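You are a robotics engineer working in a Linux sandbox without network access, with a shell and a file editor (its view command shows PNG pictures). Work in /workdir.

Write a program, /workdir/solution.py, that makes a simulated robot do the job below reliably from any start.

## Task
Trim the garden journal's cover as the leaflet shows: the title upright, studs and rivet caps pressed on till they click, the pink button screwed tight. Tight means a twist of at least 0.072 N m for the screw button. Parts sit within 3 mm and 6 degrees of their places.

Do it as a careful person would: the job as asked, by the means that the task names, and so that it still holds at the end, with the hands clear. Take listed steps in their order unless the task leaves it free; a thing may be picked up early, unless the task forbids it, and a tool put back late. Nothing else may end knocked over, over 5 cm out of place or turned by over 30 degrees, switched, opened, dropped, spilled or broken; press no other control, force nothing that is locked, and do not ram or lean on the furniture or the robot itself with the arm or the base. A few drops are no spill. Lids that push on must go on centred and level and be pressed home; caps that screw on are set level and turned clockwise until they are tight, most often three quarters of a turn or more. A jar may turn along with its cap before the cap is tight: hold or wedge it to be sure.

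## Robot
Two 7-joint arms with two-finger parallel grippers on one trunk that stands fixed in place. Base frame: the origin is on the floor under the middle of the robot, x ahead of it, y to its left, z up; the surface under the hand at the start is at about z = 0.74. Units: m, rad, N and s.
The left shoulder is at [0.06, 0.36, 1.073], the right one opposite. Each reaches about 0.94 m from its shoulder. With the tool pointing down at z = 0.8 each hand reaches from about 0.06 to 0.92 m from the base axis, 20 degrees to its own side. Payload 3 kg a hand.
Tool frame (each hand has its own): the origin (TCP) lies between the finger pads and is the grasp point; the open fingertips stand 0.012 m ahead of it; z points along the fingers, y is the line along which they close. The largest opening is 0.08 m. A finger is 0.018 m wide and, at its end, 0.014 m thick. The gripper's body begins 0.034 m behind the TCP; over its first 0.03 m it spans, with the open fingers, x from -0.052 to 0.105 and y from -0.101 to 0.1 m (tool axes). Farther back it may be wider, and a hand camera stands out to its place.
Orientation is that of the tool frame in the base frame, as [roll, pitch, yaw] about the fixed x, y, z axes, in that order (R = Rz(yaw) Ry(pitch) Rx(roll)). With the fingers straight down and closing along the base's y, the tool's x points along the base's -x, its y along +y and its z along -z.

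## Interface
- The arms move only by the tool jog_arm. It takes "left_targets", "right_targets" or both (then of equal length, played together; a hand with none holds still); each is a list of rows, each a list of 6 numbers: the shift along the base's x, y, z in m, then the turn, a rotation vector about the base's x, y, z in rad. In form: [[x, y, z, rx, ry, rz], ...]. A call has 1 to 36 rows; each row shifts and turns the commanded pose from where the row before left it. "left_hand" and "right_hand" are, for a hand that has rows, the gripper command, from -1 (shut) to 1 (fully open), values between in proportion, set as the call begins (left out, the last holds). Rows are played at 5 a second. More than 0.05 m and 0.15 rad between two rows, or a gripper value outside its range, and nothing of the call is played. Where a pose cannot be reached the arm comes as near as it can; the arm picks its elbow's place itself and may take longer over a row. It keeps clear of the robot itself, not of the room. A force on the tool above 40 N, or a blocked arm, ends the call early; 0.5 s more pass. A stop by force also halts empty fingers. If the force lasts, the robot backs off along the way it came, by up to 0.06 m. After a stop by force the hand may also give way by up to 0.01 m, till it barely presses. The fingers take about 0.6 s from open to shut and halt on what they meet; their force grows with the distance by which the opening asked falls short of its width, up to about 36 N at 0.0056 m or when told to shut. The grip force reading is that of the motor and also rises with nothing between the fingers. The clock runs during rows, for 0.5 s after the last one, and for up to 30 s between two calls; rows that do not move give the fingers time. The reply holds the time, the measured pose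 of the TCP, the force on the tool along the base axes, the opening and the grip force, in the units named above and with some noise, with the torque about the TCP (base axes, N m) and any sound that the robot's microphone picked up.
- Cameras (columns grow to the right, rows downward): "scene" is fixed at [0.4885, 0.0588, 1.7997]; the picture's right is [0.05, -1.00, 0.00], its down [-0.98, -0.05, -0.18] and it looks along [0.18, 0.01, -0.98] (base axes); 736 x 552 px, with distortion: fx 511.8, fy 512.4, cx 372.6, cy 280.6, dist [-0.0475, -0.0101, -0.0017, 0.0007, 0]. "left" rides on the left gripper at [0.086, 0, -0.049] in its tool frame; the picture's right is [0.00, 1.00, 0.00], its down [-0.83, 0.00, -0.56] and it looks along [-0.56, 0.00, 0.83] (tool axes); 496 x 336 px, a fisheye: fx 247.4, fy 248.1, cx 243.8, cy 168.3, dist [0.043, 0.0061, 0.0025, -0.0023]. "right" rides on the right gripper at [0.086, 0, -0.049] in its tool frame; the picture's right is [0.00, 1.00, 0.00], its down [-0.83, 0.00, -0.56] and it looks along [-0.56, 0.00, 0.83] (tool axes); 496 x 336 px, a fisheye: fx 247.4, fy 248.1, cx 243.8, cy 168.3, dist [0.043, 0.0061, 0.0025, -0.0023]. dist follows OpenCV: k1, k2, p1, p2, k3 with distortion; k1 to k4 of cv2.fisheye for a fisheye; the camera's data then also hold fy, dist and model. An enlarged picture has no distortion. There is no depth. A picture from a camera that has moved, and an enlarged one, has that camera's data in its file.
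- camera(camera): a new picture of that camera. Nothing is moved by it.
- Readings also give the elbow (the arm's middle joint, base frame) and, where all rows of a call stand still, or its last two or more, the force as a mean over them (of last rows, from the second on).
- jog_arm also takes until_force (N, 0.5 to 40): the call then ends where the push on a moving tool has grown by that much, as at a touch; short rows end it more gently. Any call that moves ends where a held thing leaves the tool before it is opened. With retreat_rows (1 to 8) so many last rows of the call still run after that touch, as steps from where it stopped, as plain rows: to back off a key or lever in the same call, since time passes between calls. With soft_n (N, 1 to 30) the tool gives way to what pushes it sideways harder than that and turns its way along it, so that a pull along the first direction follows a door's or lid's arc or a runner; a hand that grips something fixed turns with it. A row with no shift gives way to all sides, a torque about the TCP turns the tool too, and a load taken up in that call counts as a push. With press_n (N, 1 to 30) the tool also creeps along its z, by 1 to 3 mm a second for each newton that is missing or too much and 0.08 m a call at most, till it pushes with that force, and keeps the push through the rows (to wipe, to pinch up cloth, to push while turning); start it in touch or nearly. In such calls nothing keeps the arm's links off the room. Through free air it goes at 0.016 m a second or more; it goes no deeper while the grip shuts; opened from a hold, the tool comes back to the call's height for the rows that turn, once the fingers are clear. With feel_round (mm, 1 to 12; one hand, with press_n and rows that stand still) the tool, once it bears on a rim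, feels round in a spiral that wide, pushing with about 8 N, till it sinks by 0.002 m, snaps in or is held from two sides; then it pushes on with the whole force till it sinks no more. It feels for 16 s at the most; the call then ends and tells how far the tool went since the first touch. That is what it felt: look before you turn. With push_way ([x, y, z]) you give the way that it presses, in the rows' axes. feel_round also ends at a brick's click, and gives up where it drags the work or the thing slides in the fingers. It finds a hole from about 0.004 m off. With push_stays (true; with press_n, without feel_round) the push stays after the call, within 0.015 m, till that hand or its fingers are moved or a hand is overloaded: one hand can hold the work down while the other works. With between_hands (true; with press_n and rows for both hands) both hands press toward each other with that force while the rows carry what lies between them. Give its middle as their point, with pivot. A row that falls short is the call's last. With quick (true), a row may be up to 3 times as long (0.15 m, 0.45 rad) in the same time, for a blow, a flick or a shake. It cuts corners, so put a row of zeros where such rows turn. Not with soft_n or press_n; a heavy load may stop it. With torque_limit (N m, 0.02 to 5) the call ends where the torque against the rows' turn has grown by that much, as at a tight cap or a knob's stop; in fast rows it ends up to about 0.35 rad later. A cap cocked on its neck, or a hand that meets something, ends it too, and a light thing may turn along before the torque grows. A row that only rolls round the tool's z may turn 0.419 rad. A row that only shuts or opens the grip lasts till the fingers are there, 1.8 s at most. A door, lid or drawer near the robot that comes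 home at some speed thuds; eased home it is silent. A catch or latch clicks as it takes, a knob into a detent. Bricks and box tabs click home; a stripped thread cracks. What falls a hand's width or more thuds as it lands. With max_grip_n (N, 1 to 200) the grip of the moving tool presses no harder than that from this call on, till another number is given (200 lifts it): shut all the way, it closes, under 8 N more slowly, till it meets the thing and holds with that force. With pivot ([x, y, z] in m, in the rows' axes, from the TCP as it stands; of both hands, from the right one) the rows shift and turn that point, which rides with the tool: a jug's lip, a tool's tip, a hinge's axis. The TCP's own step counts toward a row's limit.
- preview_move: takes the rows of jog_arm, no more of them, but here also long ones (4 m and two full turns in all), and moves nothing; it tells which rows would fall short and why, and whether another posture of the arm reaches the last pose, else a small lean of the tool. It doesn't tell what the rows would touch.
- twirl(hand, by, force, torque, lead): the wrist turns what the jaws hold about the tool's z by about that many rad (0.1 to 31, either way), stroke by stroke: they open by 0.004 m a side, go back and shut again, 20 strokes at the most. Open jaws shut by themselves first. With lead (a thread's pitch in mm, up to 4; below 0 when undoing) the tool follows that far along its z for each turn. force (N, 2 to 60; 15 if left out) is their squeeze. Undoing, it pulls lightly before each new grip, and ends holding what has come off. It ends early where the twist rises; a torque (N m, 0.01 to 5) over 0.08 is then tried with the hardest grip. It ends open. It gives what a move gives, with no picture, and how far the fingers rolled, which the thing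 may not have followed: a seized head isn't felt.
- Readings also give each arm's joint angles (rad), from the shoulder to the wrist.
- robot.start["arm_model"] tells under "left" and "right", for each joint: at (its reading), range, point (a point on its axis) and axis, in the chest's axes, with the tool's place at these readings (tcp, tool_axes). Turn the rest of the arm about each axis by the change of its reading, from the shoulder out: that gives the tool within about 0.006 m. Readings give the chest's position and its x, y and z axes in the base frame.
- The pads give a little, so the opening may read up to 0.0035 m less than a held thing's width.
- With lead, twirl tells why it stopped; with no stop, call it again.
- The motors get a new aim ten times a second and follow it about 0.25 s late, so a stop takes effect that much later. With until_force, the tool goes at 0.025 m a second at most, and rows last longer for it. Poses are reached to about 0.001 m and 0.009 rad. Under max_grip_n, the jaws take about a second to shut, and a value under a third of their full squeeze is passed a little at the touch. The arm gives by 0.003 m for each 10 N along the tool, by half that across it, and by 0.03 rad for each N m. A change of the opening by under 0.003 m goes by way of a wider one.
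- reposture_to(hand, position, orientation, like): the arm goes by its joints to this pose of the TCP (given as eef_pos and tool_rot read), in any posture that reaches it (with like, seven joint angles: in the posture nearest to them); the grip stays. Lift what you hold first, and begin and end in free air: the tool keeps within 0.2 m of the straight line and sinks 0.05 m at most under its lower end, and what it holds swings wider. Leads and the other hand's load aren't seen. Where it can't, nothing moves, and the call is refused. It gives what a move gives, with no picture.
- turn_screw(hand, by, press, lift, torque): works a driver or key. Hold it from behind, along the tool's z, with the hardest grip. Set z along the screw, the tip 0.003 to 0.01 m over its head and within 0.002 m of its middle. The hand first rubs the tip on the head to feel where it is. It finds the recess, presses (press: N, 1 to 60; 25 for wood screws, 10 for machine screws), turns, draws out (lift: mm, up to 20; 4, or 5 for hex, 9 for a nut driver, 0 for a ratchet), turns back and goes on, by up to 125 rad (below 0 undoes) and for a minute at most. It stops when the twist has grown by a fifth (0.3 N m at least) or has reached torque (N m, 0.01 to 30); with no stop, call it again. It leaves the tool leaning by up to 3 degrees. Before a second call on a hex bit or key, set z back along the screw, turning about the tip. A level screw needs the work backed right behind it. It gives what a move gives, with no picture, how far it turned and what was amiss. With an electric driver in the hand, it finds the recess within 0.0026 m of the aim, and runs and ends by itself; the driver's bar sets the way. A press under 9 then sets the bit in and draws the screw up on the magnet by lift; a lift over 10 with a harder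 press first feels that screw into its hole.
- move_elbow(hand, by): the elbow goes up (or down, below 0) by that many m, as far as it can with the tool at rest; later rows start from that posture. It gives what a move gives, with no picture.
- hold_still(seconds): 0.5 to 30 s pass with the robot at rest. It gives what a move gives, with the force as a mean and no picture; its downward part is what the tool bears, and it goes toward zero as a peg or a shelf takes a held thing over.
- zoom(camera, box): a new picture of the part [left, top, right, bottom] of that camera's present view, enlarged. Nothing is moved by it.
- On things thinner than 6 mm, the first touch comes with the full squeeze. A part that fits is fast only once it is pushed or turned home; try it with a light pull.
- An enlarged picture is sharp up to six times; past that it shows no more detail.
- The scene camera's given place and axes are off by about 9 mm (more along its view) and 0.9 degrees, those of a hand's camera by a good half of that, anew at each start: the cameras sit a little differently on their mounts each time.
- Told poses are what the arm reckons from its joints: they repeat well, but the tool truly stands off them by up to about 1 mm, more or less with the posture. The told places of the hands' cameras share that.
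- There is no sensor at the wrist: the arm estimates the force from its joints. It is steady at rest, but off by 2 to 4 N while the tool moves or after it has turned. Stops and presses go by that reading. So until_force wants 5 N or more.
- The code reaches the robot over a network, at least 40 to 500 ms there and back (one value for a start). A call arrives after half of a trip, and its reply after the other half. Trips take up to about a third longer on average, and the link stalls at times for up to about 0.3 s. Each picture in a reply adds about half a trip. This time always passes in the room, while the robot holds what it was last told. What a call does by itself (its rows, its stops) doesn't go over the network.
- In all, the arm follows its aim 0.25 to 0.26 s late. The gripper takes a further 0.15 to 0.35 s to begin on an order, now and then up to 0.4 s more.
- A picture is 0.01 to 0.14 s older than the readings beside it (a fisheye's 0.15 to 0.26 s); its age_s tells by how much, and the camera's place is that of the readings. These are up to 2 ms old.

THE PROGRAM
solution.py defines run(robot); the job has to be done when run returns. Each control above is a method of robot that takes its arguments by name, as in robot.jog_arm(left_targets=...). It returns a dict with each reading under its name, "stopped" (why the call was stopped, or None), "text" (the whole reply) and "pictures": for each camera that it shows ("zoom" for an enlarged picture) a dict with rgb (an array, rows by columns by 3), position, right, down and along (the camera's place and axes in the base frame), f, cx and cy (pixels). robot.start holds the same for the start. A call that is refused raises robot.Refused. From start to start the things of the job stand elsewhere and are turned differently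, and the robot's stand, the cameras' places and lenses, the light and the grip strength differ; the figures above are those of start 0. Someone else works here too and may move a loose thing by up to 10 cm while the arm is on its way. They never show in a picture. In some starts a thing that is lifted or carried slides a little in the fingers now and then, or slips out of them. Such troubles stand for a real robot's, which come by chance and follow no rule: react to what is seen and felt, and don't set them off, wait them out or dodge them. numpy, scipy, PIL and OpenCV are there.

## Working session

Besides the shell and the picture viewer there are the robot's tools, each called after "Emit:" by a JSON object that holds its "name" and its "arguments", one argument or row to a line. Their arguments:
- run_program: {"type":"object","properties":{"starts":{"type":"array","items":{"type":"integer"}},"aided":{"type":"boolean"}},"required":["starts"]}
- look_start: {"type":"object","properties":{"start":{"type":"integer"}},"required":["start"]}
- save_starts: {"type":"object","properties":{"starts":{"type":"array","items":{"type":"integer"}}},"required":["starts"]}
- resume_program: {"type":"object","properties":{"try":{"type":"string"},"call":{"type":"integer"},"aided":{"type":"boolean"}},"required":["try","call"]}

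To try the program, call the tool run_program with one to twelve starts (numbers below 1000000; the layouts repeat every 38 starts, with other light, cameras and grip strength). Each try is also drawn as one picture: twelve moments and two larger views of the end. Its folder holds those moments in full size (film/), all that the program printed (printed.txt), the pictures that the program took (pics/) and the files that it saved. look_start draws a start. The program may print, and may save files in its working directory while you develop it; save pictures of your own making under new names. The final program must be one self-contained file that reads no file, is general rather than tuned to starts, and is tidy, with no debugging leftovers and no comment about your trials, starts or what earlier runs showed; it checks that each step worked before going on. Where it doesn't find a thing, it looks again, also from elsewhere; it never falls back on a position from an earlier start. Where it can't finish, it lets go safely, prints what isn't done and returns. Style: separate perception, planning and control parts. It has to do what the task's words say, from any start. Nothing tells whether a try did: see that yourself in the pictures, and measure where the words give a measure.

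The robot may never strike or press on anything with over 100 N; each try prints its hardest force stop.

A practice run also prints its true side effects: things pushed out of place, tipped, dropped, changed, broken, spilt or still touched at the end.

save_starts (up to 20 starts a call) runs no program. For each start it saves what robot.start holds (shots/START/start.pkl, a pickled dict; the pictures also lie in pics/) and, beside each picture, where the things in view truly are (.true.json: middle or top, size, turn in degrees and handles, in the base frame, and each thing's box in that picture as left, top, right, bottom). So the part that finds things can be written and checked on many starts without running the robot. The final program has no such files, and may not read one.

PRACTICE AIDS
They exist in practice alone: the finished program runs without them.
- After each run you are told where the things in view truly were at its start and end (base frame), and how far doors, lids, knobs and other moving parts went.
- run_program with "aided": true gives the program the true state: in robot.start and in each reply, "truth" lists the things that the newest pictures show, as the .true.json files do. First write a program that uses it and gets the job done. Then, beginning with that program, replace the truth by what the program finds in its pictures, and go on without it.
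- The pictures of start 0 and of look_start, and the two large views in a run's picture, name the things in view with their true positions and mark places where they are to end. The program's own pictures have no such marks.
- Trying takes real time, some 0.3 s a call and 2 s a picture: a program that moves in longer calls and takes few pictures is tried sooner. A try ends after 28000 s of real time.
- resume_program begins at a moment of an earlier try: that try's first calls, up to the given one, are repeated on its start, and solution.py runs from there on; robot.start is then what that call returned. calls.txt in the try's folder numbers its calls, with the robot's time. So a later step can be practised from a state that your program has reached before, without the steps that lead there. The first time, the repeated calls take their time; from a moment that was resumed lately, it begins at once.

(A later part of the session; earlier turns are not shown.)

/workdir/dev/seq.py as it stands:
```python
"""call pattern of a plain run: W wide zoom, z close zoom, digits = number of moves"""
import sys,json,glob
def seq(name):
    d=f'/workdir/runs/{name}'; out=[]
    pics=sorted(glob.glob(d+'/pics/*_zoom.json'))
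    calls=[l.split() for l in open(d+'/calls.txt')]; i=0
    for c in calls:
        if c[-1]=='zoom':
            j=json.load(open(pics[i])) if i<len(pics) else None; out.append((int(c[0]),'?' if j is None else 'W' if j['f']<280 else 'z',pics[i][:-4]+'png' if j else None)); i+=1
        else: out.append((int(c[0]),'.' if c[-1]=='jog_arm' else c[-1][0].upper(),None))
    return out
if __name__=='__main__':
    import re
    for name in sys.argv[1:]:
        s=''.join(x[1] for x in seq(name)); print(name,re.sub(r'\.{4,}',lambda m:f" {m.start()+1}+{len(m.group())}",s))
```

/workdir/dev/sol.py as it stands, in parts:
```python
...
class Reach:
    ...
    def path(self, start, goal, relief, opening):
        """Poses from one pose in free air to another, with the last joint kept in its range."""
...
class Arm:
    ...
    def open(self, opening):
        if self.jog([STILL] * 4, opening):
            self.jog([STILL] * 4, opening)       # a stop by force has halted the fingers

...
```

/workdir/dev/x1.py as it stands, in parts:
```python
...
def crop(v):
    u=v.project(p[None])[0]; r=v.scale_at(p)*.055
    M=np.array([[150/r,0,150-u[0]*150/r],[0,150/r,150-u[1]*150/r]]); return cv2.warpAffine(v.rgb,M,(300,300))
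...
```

View /workdir/runs/040_start31/film.png

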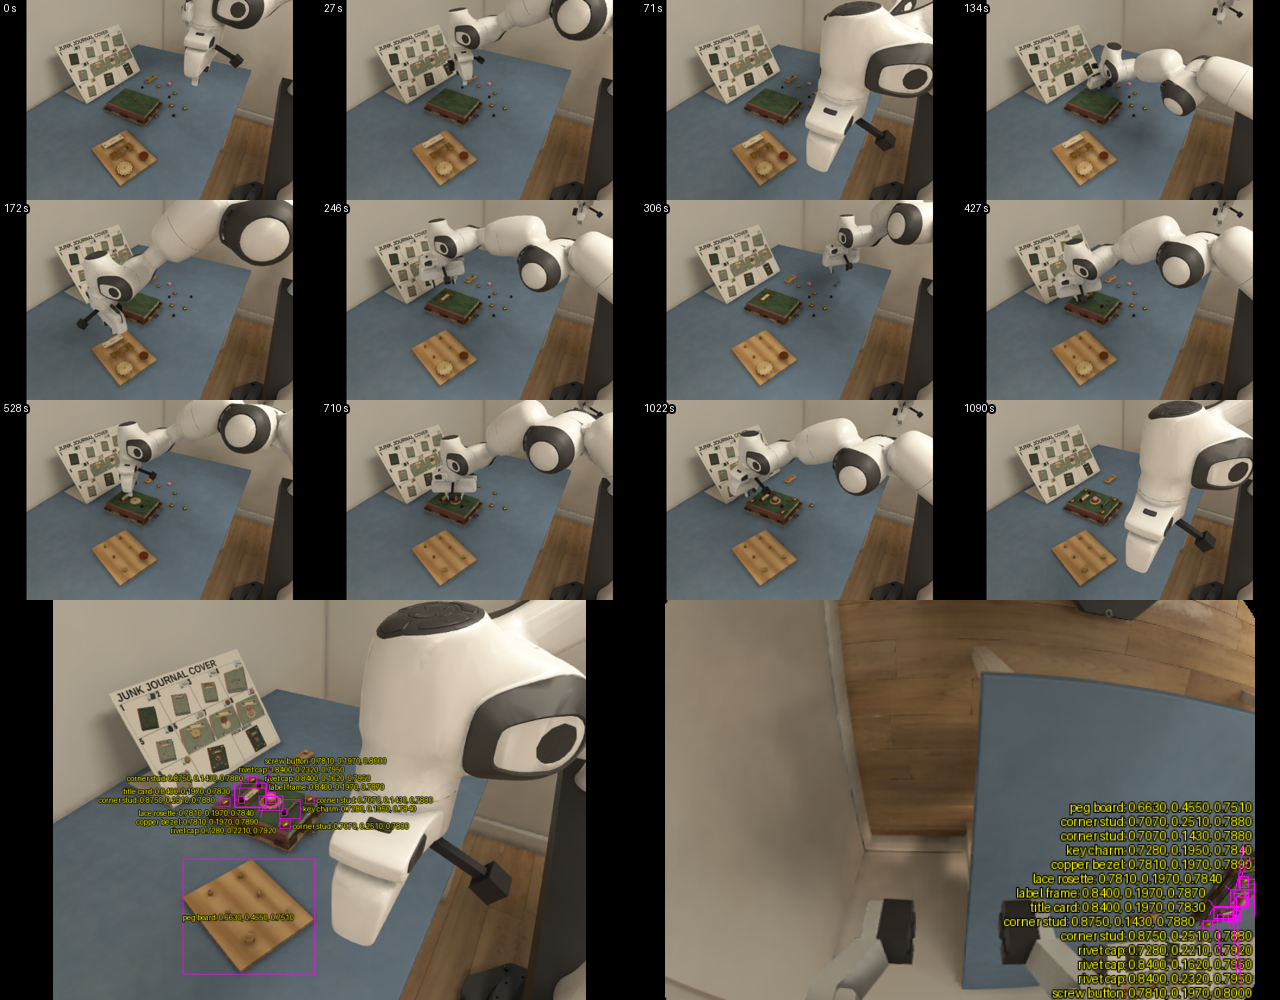

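```bash
cd /workdir && ls runs/040_start31 runs/040_start31/film && for s in 26 27 28 29 30 31 32 33 34 35 36 37; do echo -n "$s: snaps "; grep -c -i "snap" runs/040_start$s/calls.txt; done; head -c 1500 runs/040_start31/calls.txt; python3 dev/seq.py 040_start31 | head -60
```

```text
runs/040_start31:
calls.txt
film
film.png
pics
printed.txt
solution.py

runs/040_start31/film:
00_0s.png
01_27s.png
02_71s.png
03_134s.png
04_172s.png
05_246s.png
06_306s.png
07_427s.png
08_528s.png
09_710s.png
10_1022s.png
11_1090s.png
26: snaps 0
27: snaps 0
28: snaps 0
29: snaps 0
30: snaps 0
31: snaps 0
32: snaps 0
33: snaps 0
34: snaps 0
35: snaps 0
36: snaps 0
37: snaps 0
1 4.1 s jog_arm
2 6.3 s jog_arm
3 6.6 s zoom
4 9.5 s jog_arm
5 9.7 s zoom
6 12.8 s jog_arm
7 13.1 s zoom
8 18.2 s jog_arm
9 18.4 s zoom
10 21.7 s jog_arm
11 21.9 s zoom
12 27.0 s jog_arm
13 27.2 s zoom
14 30.5 s jog_arm
15 30.8 s zoom
16 33.9 s jog_arm
17 34.1 s zoom
18 39.0 s jog_arm
19 42.6 s jog_arm
20 42.8 s zoom
21 45.7 s jog_arm
22 46.0 s zoom
23 49.1 s jog_arm
24 49.3 s zoom
25 55.0 s jog_arm
26 55.2 s zoom
27 58.5 s jog_arm
28 58.8 s zoom
29 63.9 s jog_arm
30 64.1 s zoom
31 67.5 s jog_arm
32 67.8 s zoom
33 71.0 s jog_arm
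34 71.2 s zoom
35 106.7 s jog_arm
36 112.5 s jog_arm
37 112.7 s zoom
38 113.5 s zoom
39 116.4 s jog_arm
40 116.7 s zoom
41 126.5 s jog_arm
42 128.4 s jog_arm
43 129.8 s jog_arm
44 131.1 s jog_arm
45 134.3 s jog_arm
46 136.2 s jog_arm
47 138.2 s jog_arm
48 143.5 s jog_arm
49 145.2 s jog_arm
50 148.4 s jog_arm
51 150.3 s jog_arm
52 152.9 s jog_arm
53 161.6 s jog_arm
54 161.8 s zoom
55 162.9 s zoom
56 165.9 s jog_arm
57 166.1 s zoom
58 172.3 s jog_arm
59 174.3 s jog_arm
60 177.1 s jog_arm
61 179.0 s jog_arm
62 181.0 s jog_arm
63 184.2 s jog_arm
64 184.4 s zoom
65 186.4 s jog_arm
66 187.7 s jog_arm
67 189.0 s jog_arm
68 189.3 s zoom
69 190.8 s jog_arm
70 193.6 s jog_arm
71 195.5 s jog_arm
72 197.4 s jog_arm
73 199.6 s jog_arm
74 199.9 s zoom
75 202.8 s jog_arm
76 203.1 s zoom
77 207.5 s jog_arm
78 207.7 s zoom
79 208.9 s zoom
80 211.8 s jog_arm
81 212.0 s zoom
82 215.7 s jog_arm
83 217.7 s jog_arm
84 220.5 s jog_arm
85 222.5 s jog_arm
86 224.4 s jog_arm
8040_start31 ..W.W.W.z.z.z.z.z..W.W.W.z.z.z.z.z..Wz.z 41+13Wz.z 58+6W...z 69+5z.z.Wz.z 82+6W.z 91+7z.z..Wz.z 107+12Wz.z 123+8W.z 134+5z.z.Wz.z 147+8W..z 159+7Wz.z 170+8W...z 183+6Wz.z 193+7W...z 205+9Wz.z 218+8W.z.z 231+4z.z.Wz.z 243+8W.W.Wz.z.Wz.z 264+8W.z 275+5z.z.Wz.z 288+6W.z.z 299+7T...T.T..TT...z.z.Wz.z 328+6W..z 338+7Wz.z 349+8W.z 360+7Wz.z 371+7W...z 383+7Wz.z 394+8W..z 406+8
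```

```bash
cd /workdir && ls runs/040_start31/pics | sed -n '1,400p' | grep png | tr '\n' ' ' | tail -c 1500; python3 - <<'E'
from PIL import Image
import glob
ims=[]
for s in range(26,38):
    f=sorted(glob.glob(f'runs/040_start{s}/film/11_*.png'))[0]
    im=Image.open(f).convert('RGB'); ims.append(im)
print(ims[0].size)
w,h=ims[0].size
M=Image.new('RGB',(4*480,3*400))
for i,im in enumerate(ims):
    c=im.crop((int(w*.22),int(h*.25),int(w*.66),int(h*.74))).resize((480,400),Image.LANCZOS)
    M.paste(c,((i%4)*480,(i//4)*400))
M.save('dev/end040.png')
fs=sorted(glob.glob('runs/040_start31/pics/*.png'))
import re,os
sel=[f for f in fs if 238<=int(os.path.basename(f)[:3])<=275]
print(sel)
M=Image.new('RGB',(5*300,2*300))
for i,f in enumerate(sel[:10]):
    M.paste(Image.open(f).convert('RGB').resize((300,300)),((i%5)*300,(i//5)*300))
M.save('dev/slip040.png')
E
```

```text
000_left.png 000_right.png 000_scene.png 004_zoom.png 006_zoom.png 009_zoom.png 012_zoom.png 014_zoom.png 017_zoom.png 019_zoom.png 022_zoom.png 026_zoom.png 029_zoom.png 031_zoom.png 034_zoom.png 036_zoom.png 039_zoom.png 041_zoom.png 044_zoom.png 049_zoom.png 050_zoom.png 052_zoom.png 071_zoom.png 072_zoom.png 074_zoom.png 083_zoom.png 087_zoom.png 094_zoom.png 096_zoom.png 099_zoom.png 100_zoom.png 102_zoom.png 110_zoom.png 112_zoom.png 121_zoom.png 124_zoom.png 127_zoom.png 128_zoom.png 131_zoom.png 146_zoom.png 147_zoom.png 150_zoom.png 160_zoom.png 162_zoom.png 168_zoom.png 170_zoom.png 173_zoom.png 174_zoom.png 176_zoom.png 186_zoom.png 189_zoom.png 198_zoom.png 199_zoom.png 201_zoom.png 211_zoom.png 215_zoom.png 223_zoom.png 224_zoom.png 226_zoom.png 235_zoom.png 239_zoom.png 250_zoom.png 251_zoom.png 253_zoom.png 263_zoom.png 265_zoom.png 267_zoom.png 272_zoom.png 275_zoom.png 277_zoom.png 278_zoom.png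 280_zoom.png 289_zoom.png 292_zoom.png 294_zoom.png 295_zoom.png 297_zoom.png 299_zoom.png 300_zoom.png 302_zoom.png 312_zoom.png 314_zoom.png 320_zoom.png 322_zoom.png 324_zoom.png 325_zoom.png 327_zoom.png 335_zoom.png 337_zoom.png 339_zoom.png 364_zoom.png 366_zoom.png 369_zoom.png 370_zoom.png 372_zoom.png 379_zoom.png 382_zoom.png 390_zoom.png 391_zoom.png 394_zoom.png 403_zoom.png 405_zoom.png 413_zoom.png 415_zoom.png 417_zoom.png 425_zoom.png 429_zoom.png 438_zoom.png 439_zoom.png 441_zoom.png 450_zoom.png 453_zoom.png (640, 400)
['runs/040_start31/pics/239_zoom.png', 'runs/040_start31/pics/250_zoom.png', 'runs/040_start31/pics/251_zoom.png', 'runs/040_start31/pics/253_zoom.png', 'runs/040_start31/pics/263_zoom.png', 'runs/040_start31/pics/265_zoom.png', 'runs/040_start31/pics/267_zoom.png', 'runs/040_start31/pics/272_zoom.png', 'runs/040_start31/pics/275_zoom.png']
```

```bash
cd /workdir && python3 - <<'E'
from PIL import Image
import glob,os
M=Image.new('RGB',(4*400,3*400))
for i,s in enumerate(range(26,38)):
    fs=sorted(glob.glob(f'runs/040_start{s}/pics/*zoom.png'))
    M.paste(Image.open(fs[-1]).convert('RGB').resize((400,400)),((i%4)*400,(i//4)*400))
M.save('dev/last040.png')
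fs=sorted(glob.glob('runs/040_start31/pics/*.png'))
sel=[f for f in fs if 275<=int(os.path.basename(f)[:3])<=322]
M=Image.new('RGB',(6*260,3*260))
for i,f in enumerate(sel[:18]):
    M.paste(Image.open(f).convert('RGB').resize((260,260)),((i%6)*260,(i//6)*260))
M.save('dev/slip040.png')
E
```

```text
(no output)
```

View /workdir/dev/end040.png

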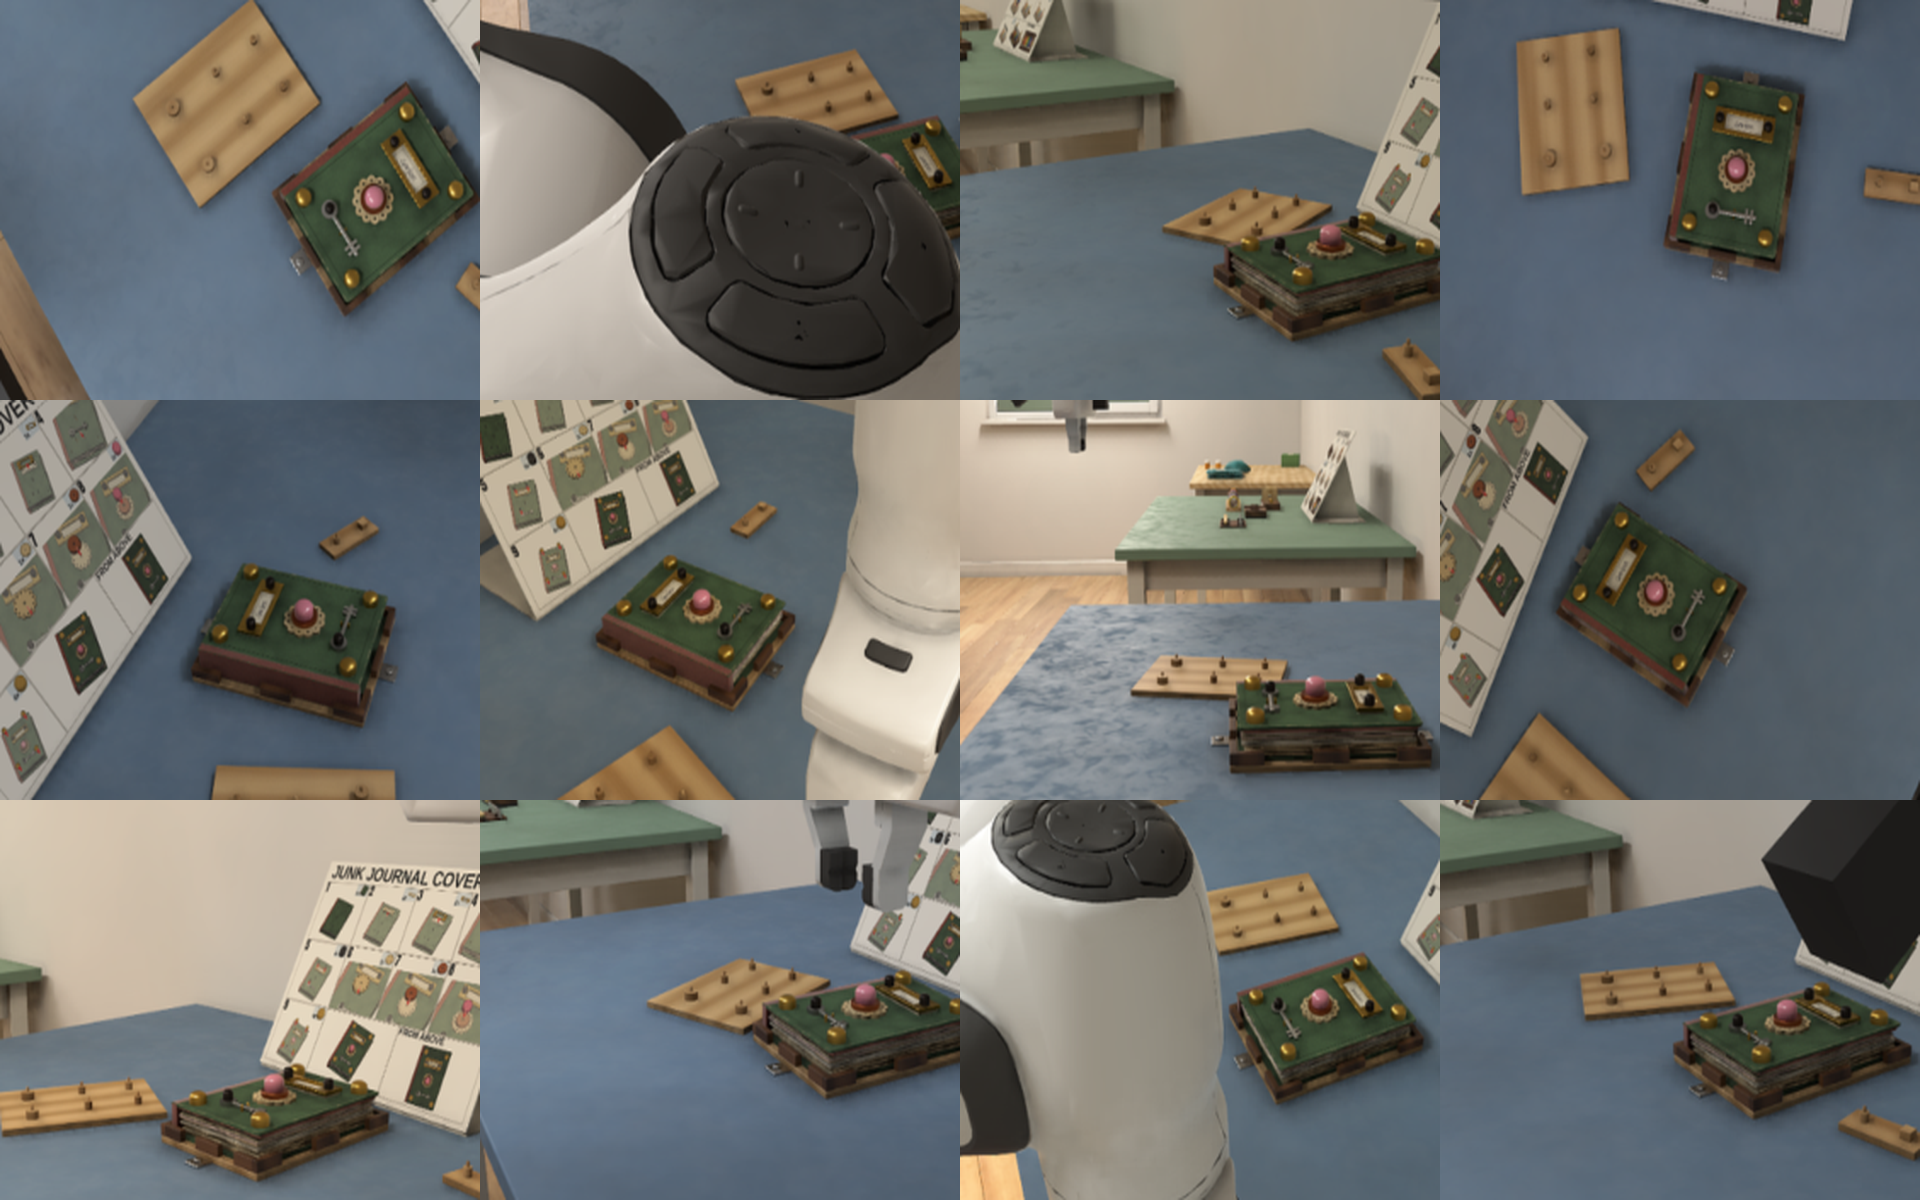

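View /workdir/dev/slip040.png

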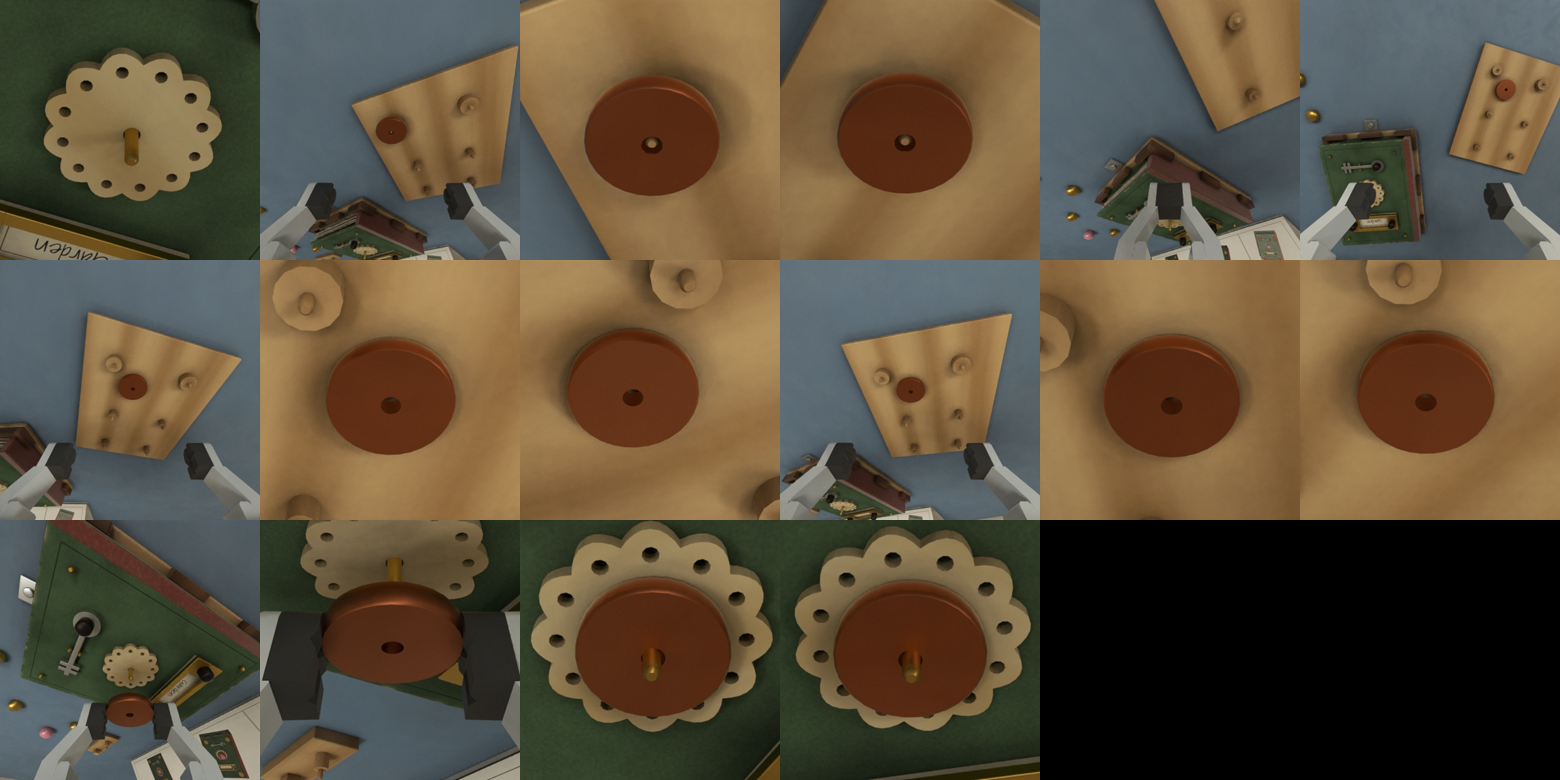

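```bash
cd /workdir; python3 dev/seq.py 040_start33; python3 dev/seq.py 040_start36; grep -n -i -E "trial|earlier run|debug|TODO|truth|open\(|pickle|start [0-9]" solution.py; python3 - <<'E'
from PIL import Image, ImageDraw
import glob,os
for s in (33,36):
    fs=sorted(glob.glob(f'runs/040_start{s}/pics/*zoom.png'))[40:]
    n=len(fs); cols=12; rows=(n+cols-1)//cols
    M=Image.new('RGB',(cols*160,rows*160))
    for i,f in enumerate(fs):
        im=Image.open(f).convert('RGB').resize((160,160)); ImageDraw.Draw(im).text((2,2),os.path.basename(f)[:3],fill=(255,255,0))
        M.paste(im,((i%cols)*160,(i//cols)*160))
    M.save(f'dev/all040_{s}.png')
E
```

```text
040_start33 ..W.W.W.z.z.z.z.z..W.W.W.z.z.z.z.z..Wz.z 41+6W.z 50+5z.z.Wz.z 63+7W..z 74+5z.z..Wz.z 88+8W.z 99+7z.z..Wz.z 115+6W.z 124+8Wz.z 136+8W...z.z 151+6Wz.z 161+6W...z 172+7Wz.z 183+7W.z 193+5z.z.Wz.z 206+8W.z 217+7z.z..Wz.z 233+6W...z.z 246+9T.T.TT...z.z.Wz.z 272+8W.Wz.z 286+8W.z 297+9Wz.z 310+6W.z 319+7Wz.z 330+6W..z 340+9Wz.z 353+6W...z...z 368+8
040_start36 ..W.W.W.z.z.z.z.z..W.W.W.z.z.z.z.z..Wz.z 41+13Wz.z 58+8W.z 69+4z.z..Wz.z 82+12Wz.z 98+9W...z 112+5z.z.Wz.z 125+6W.z 134+5z..z.Wz.z 148+9W.Wz.z 163+6W..z 173+7Wz.z 184+8W..z 196+7Wz.z 207+7W..z...z 222+6Wz.z 232+6W.z 241+7z.z.Wz.z 256+6W.z...z 269+7z.z..Wz.z 285+8W...z.z 300+7T.TTT...z.z.Wz.z 323+7W.z 333+7Wz.z 344+7W...z 356+8Wz.z 368+8W..z 380+9Wz.z 393+9W.z 405+14
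560:        def misfit(trial, seen=pixels + gaps[:, None] * normals, normals=normals, found=strength > FAINT_EDGE):
561:            return np.sum((view.project(points, trial) - seen) * normals, axis=1)[found]
1685:    def open(self, opening):
1914:        arm.open(0)
1934:        self.arm.open(opening)
2045:            arm.open(opening)
```

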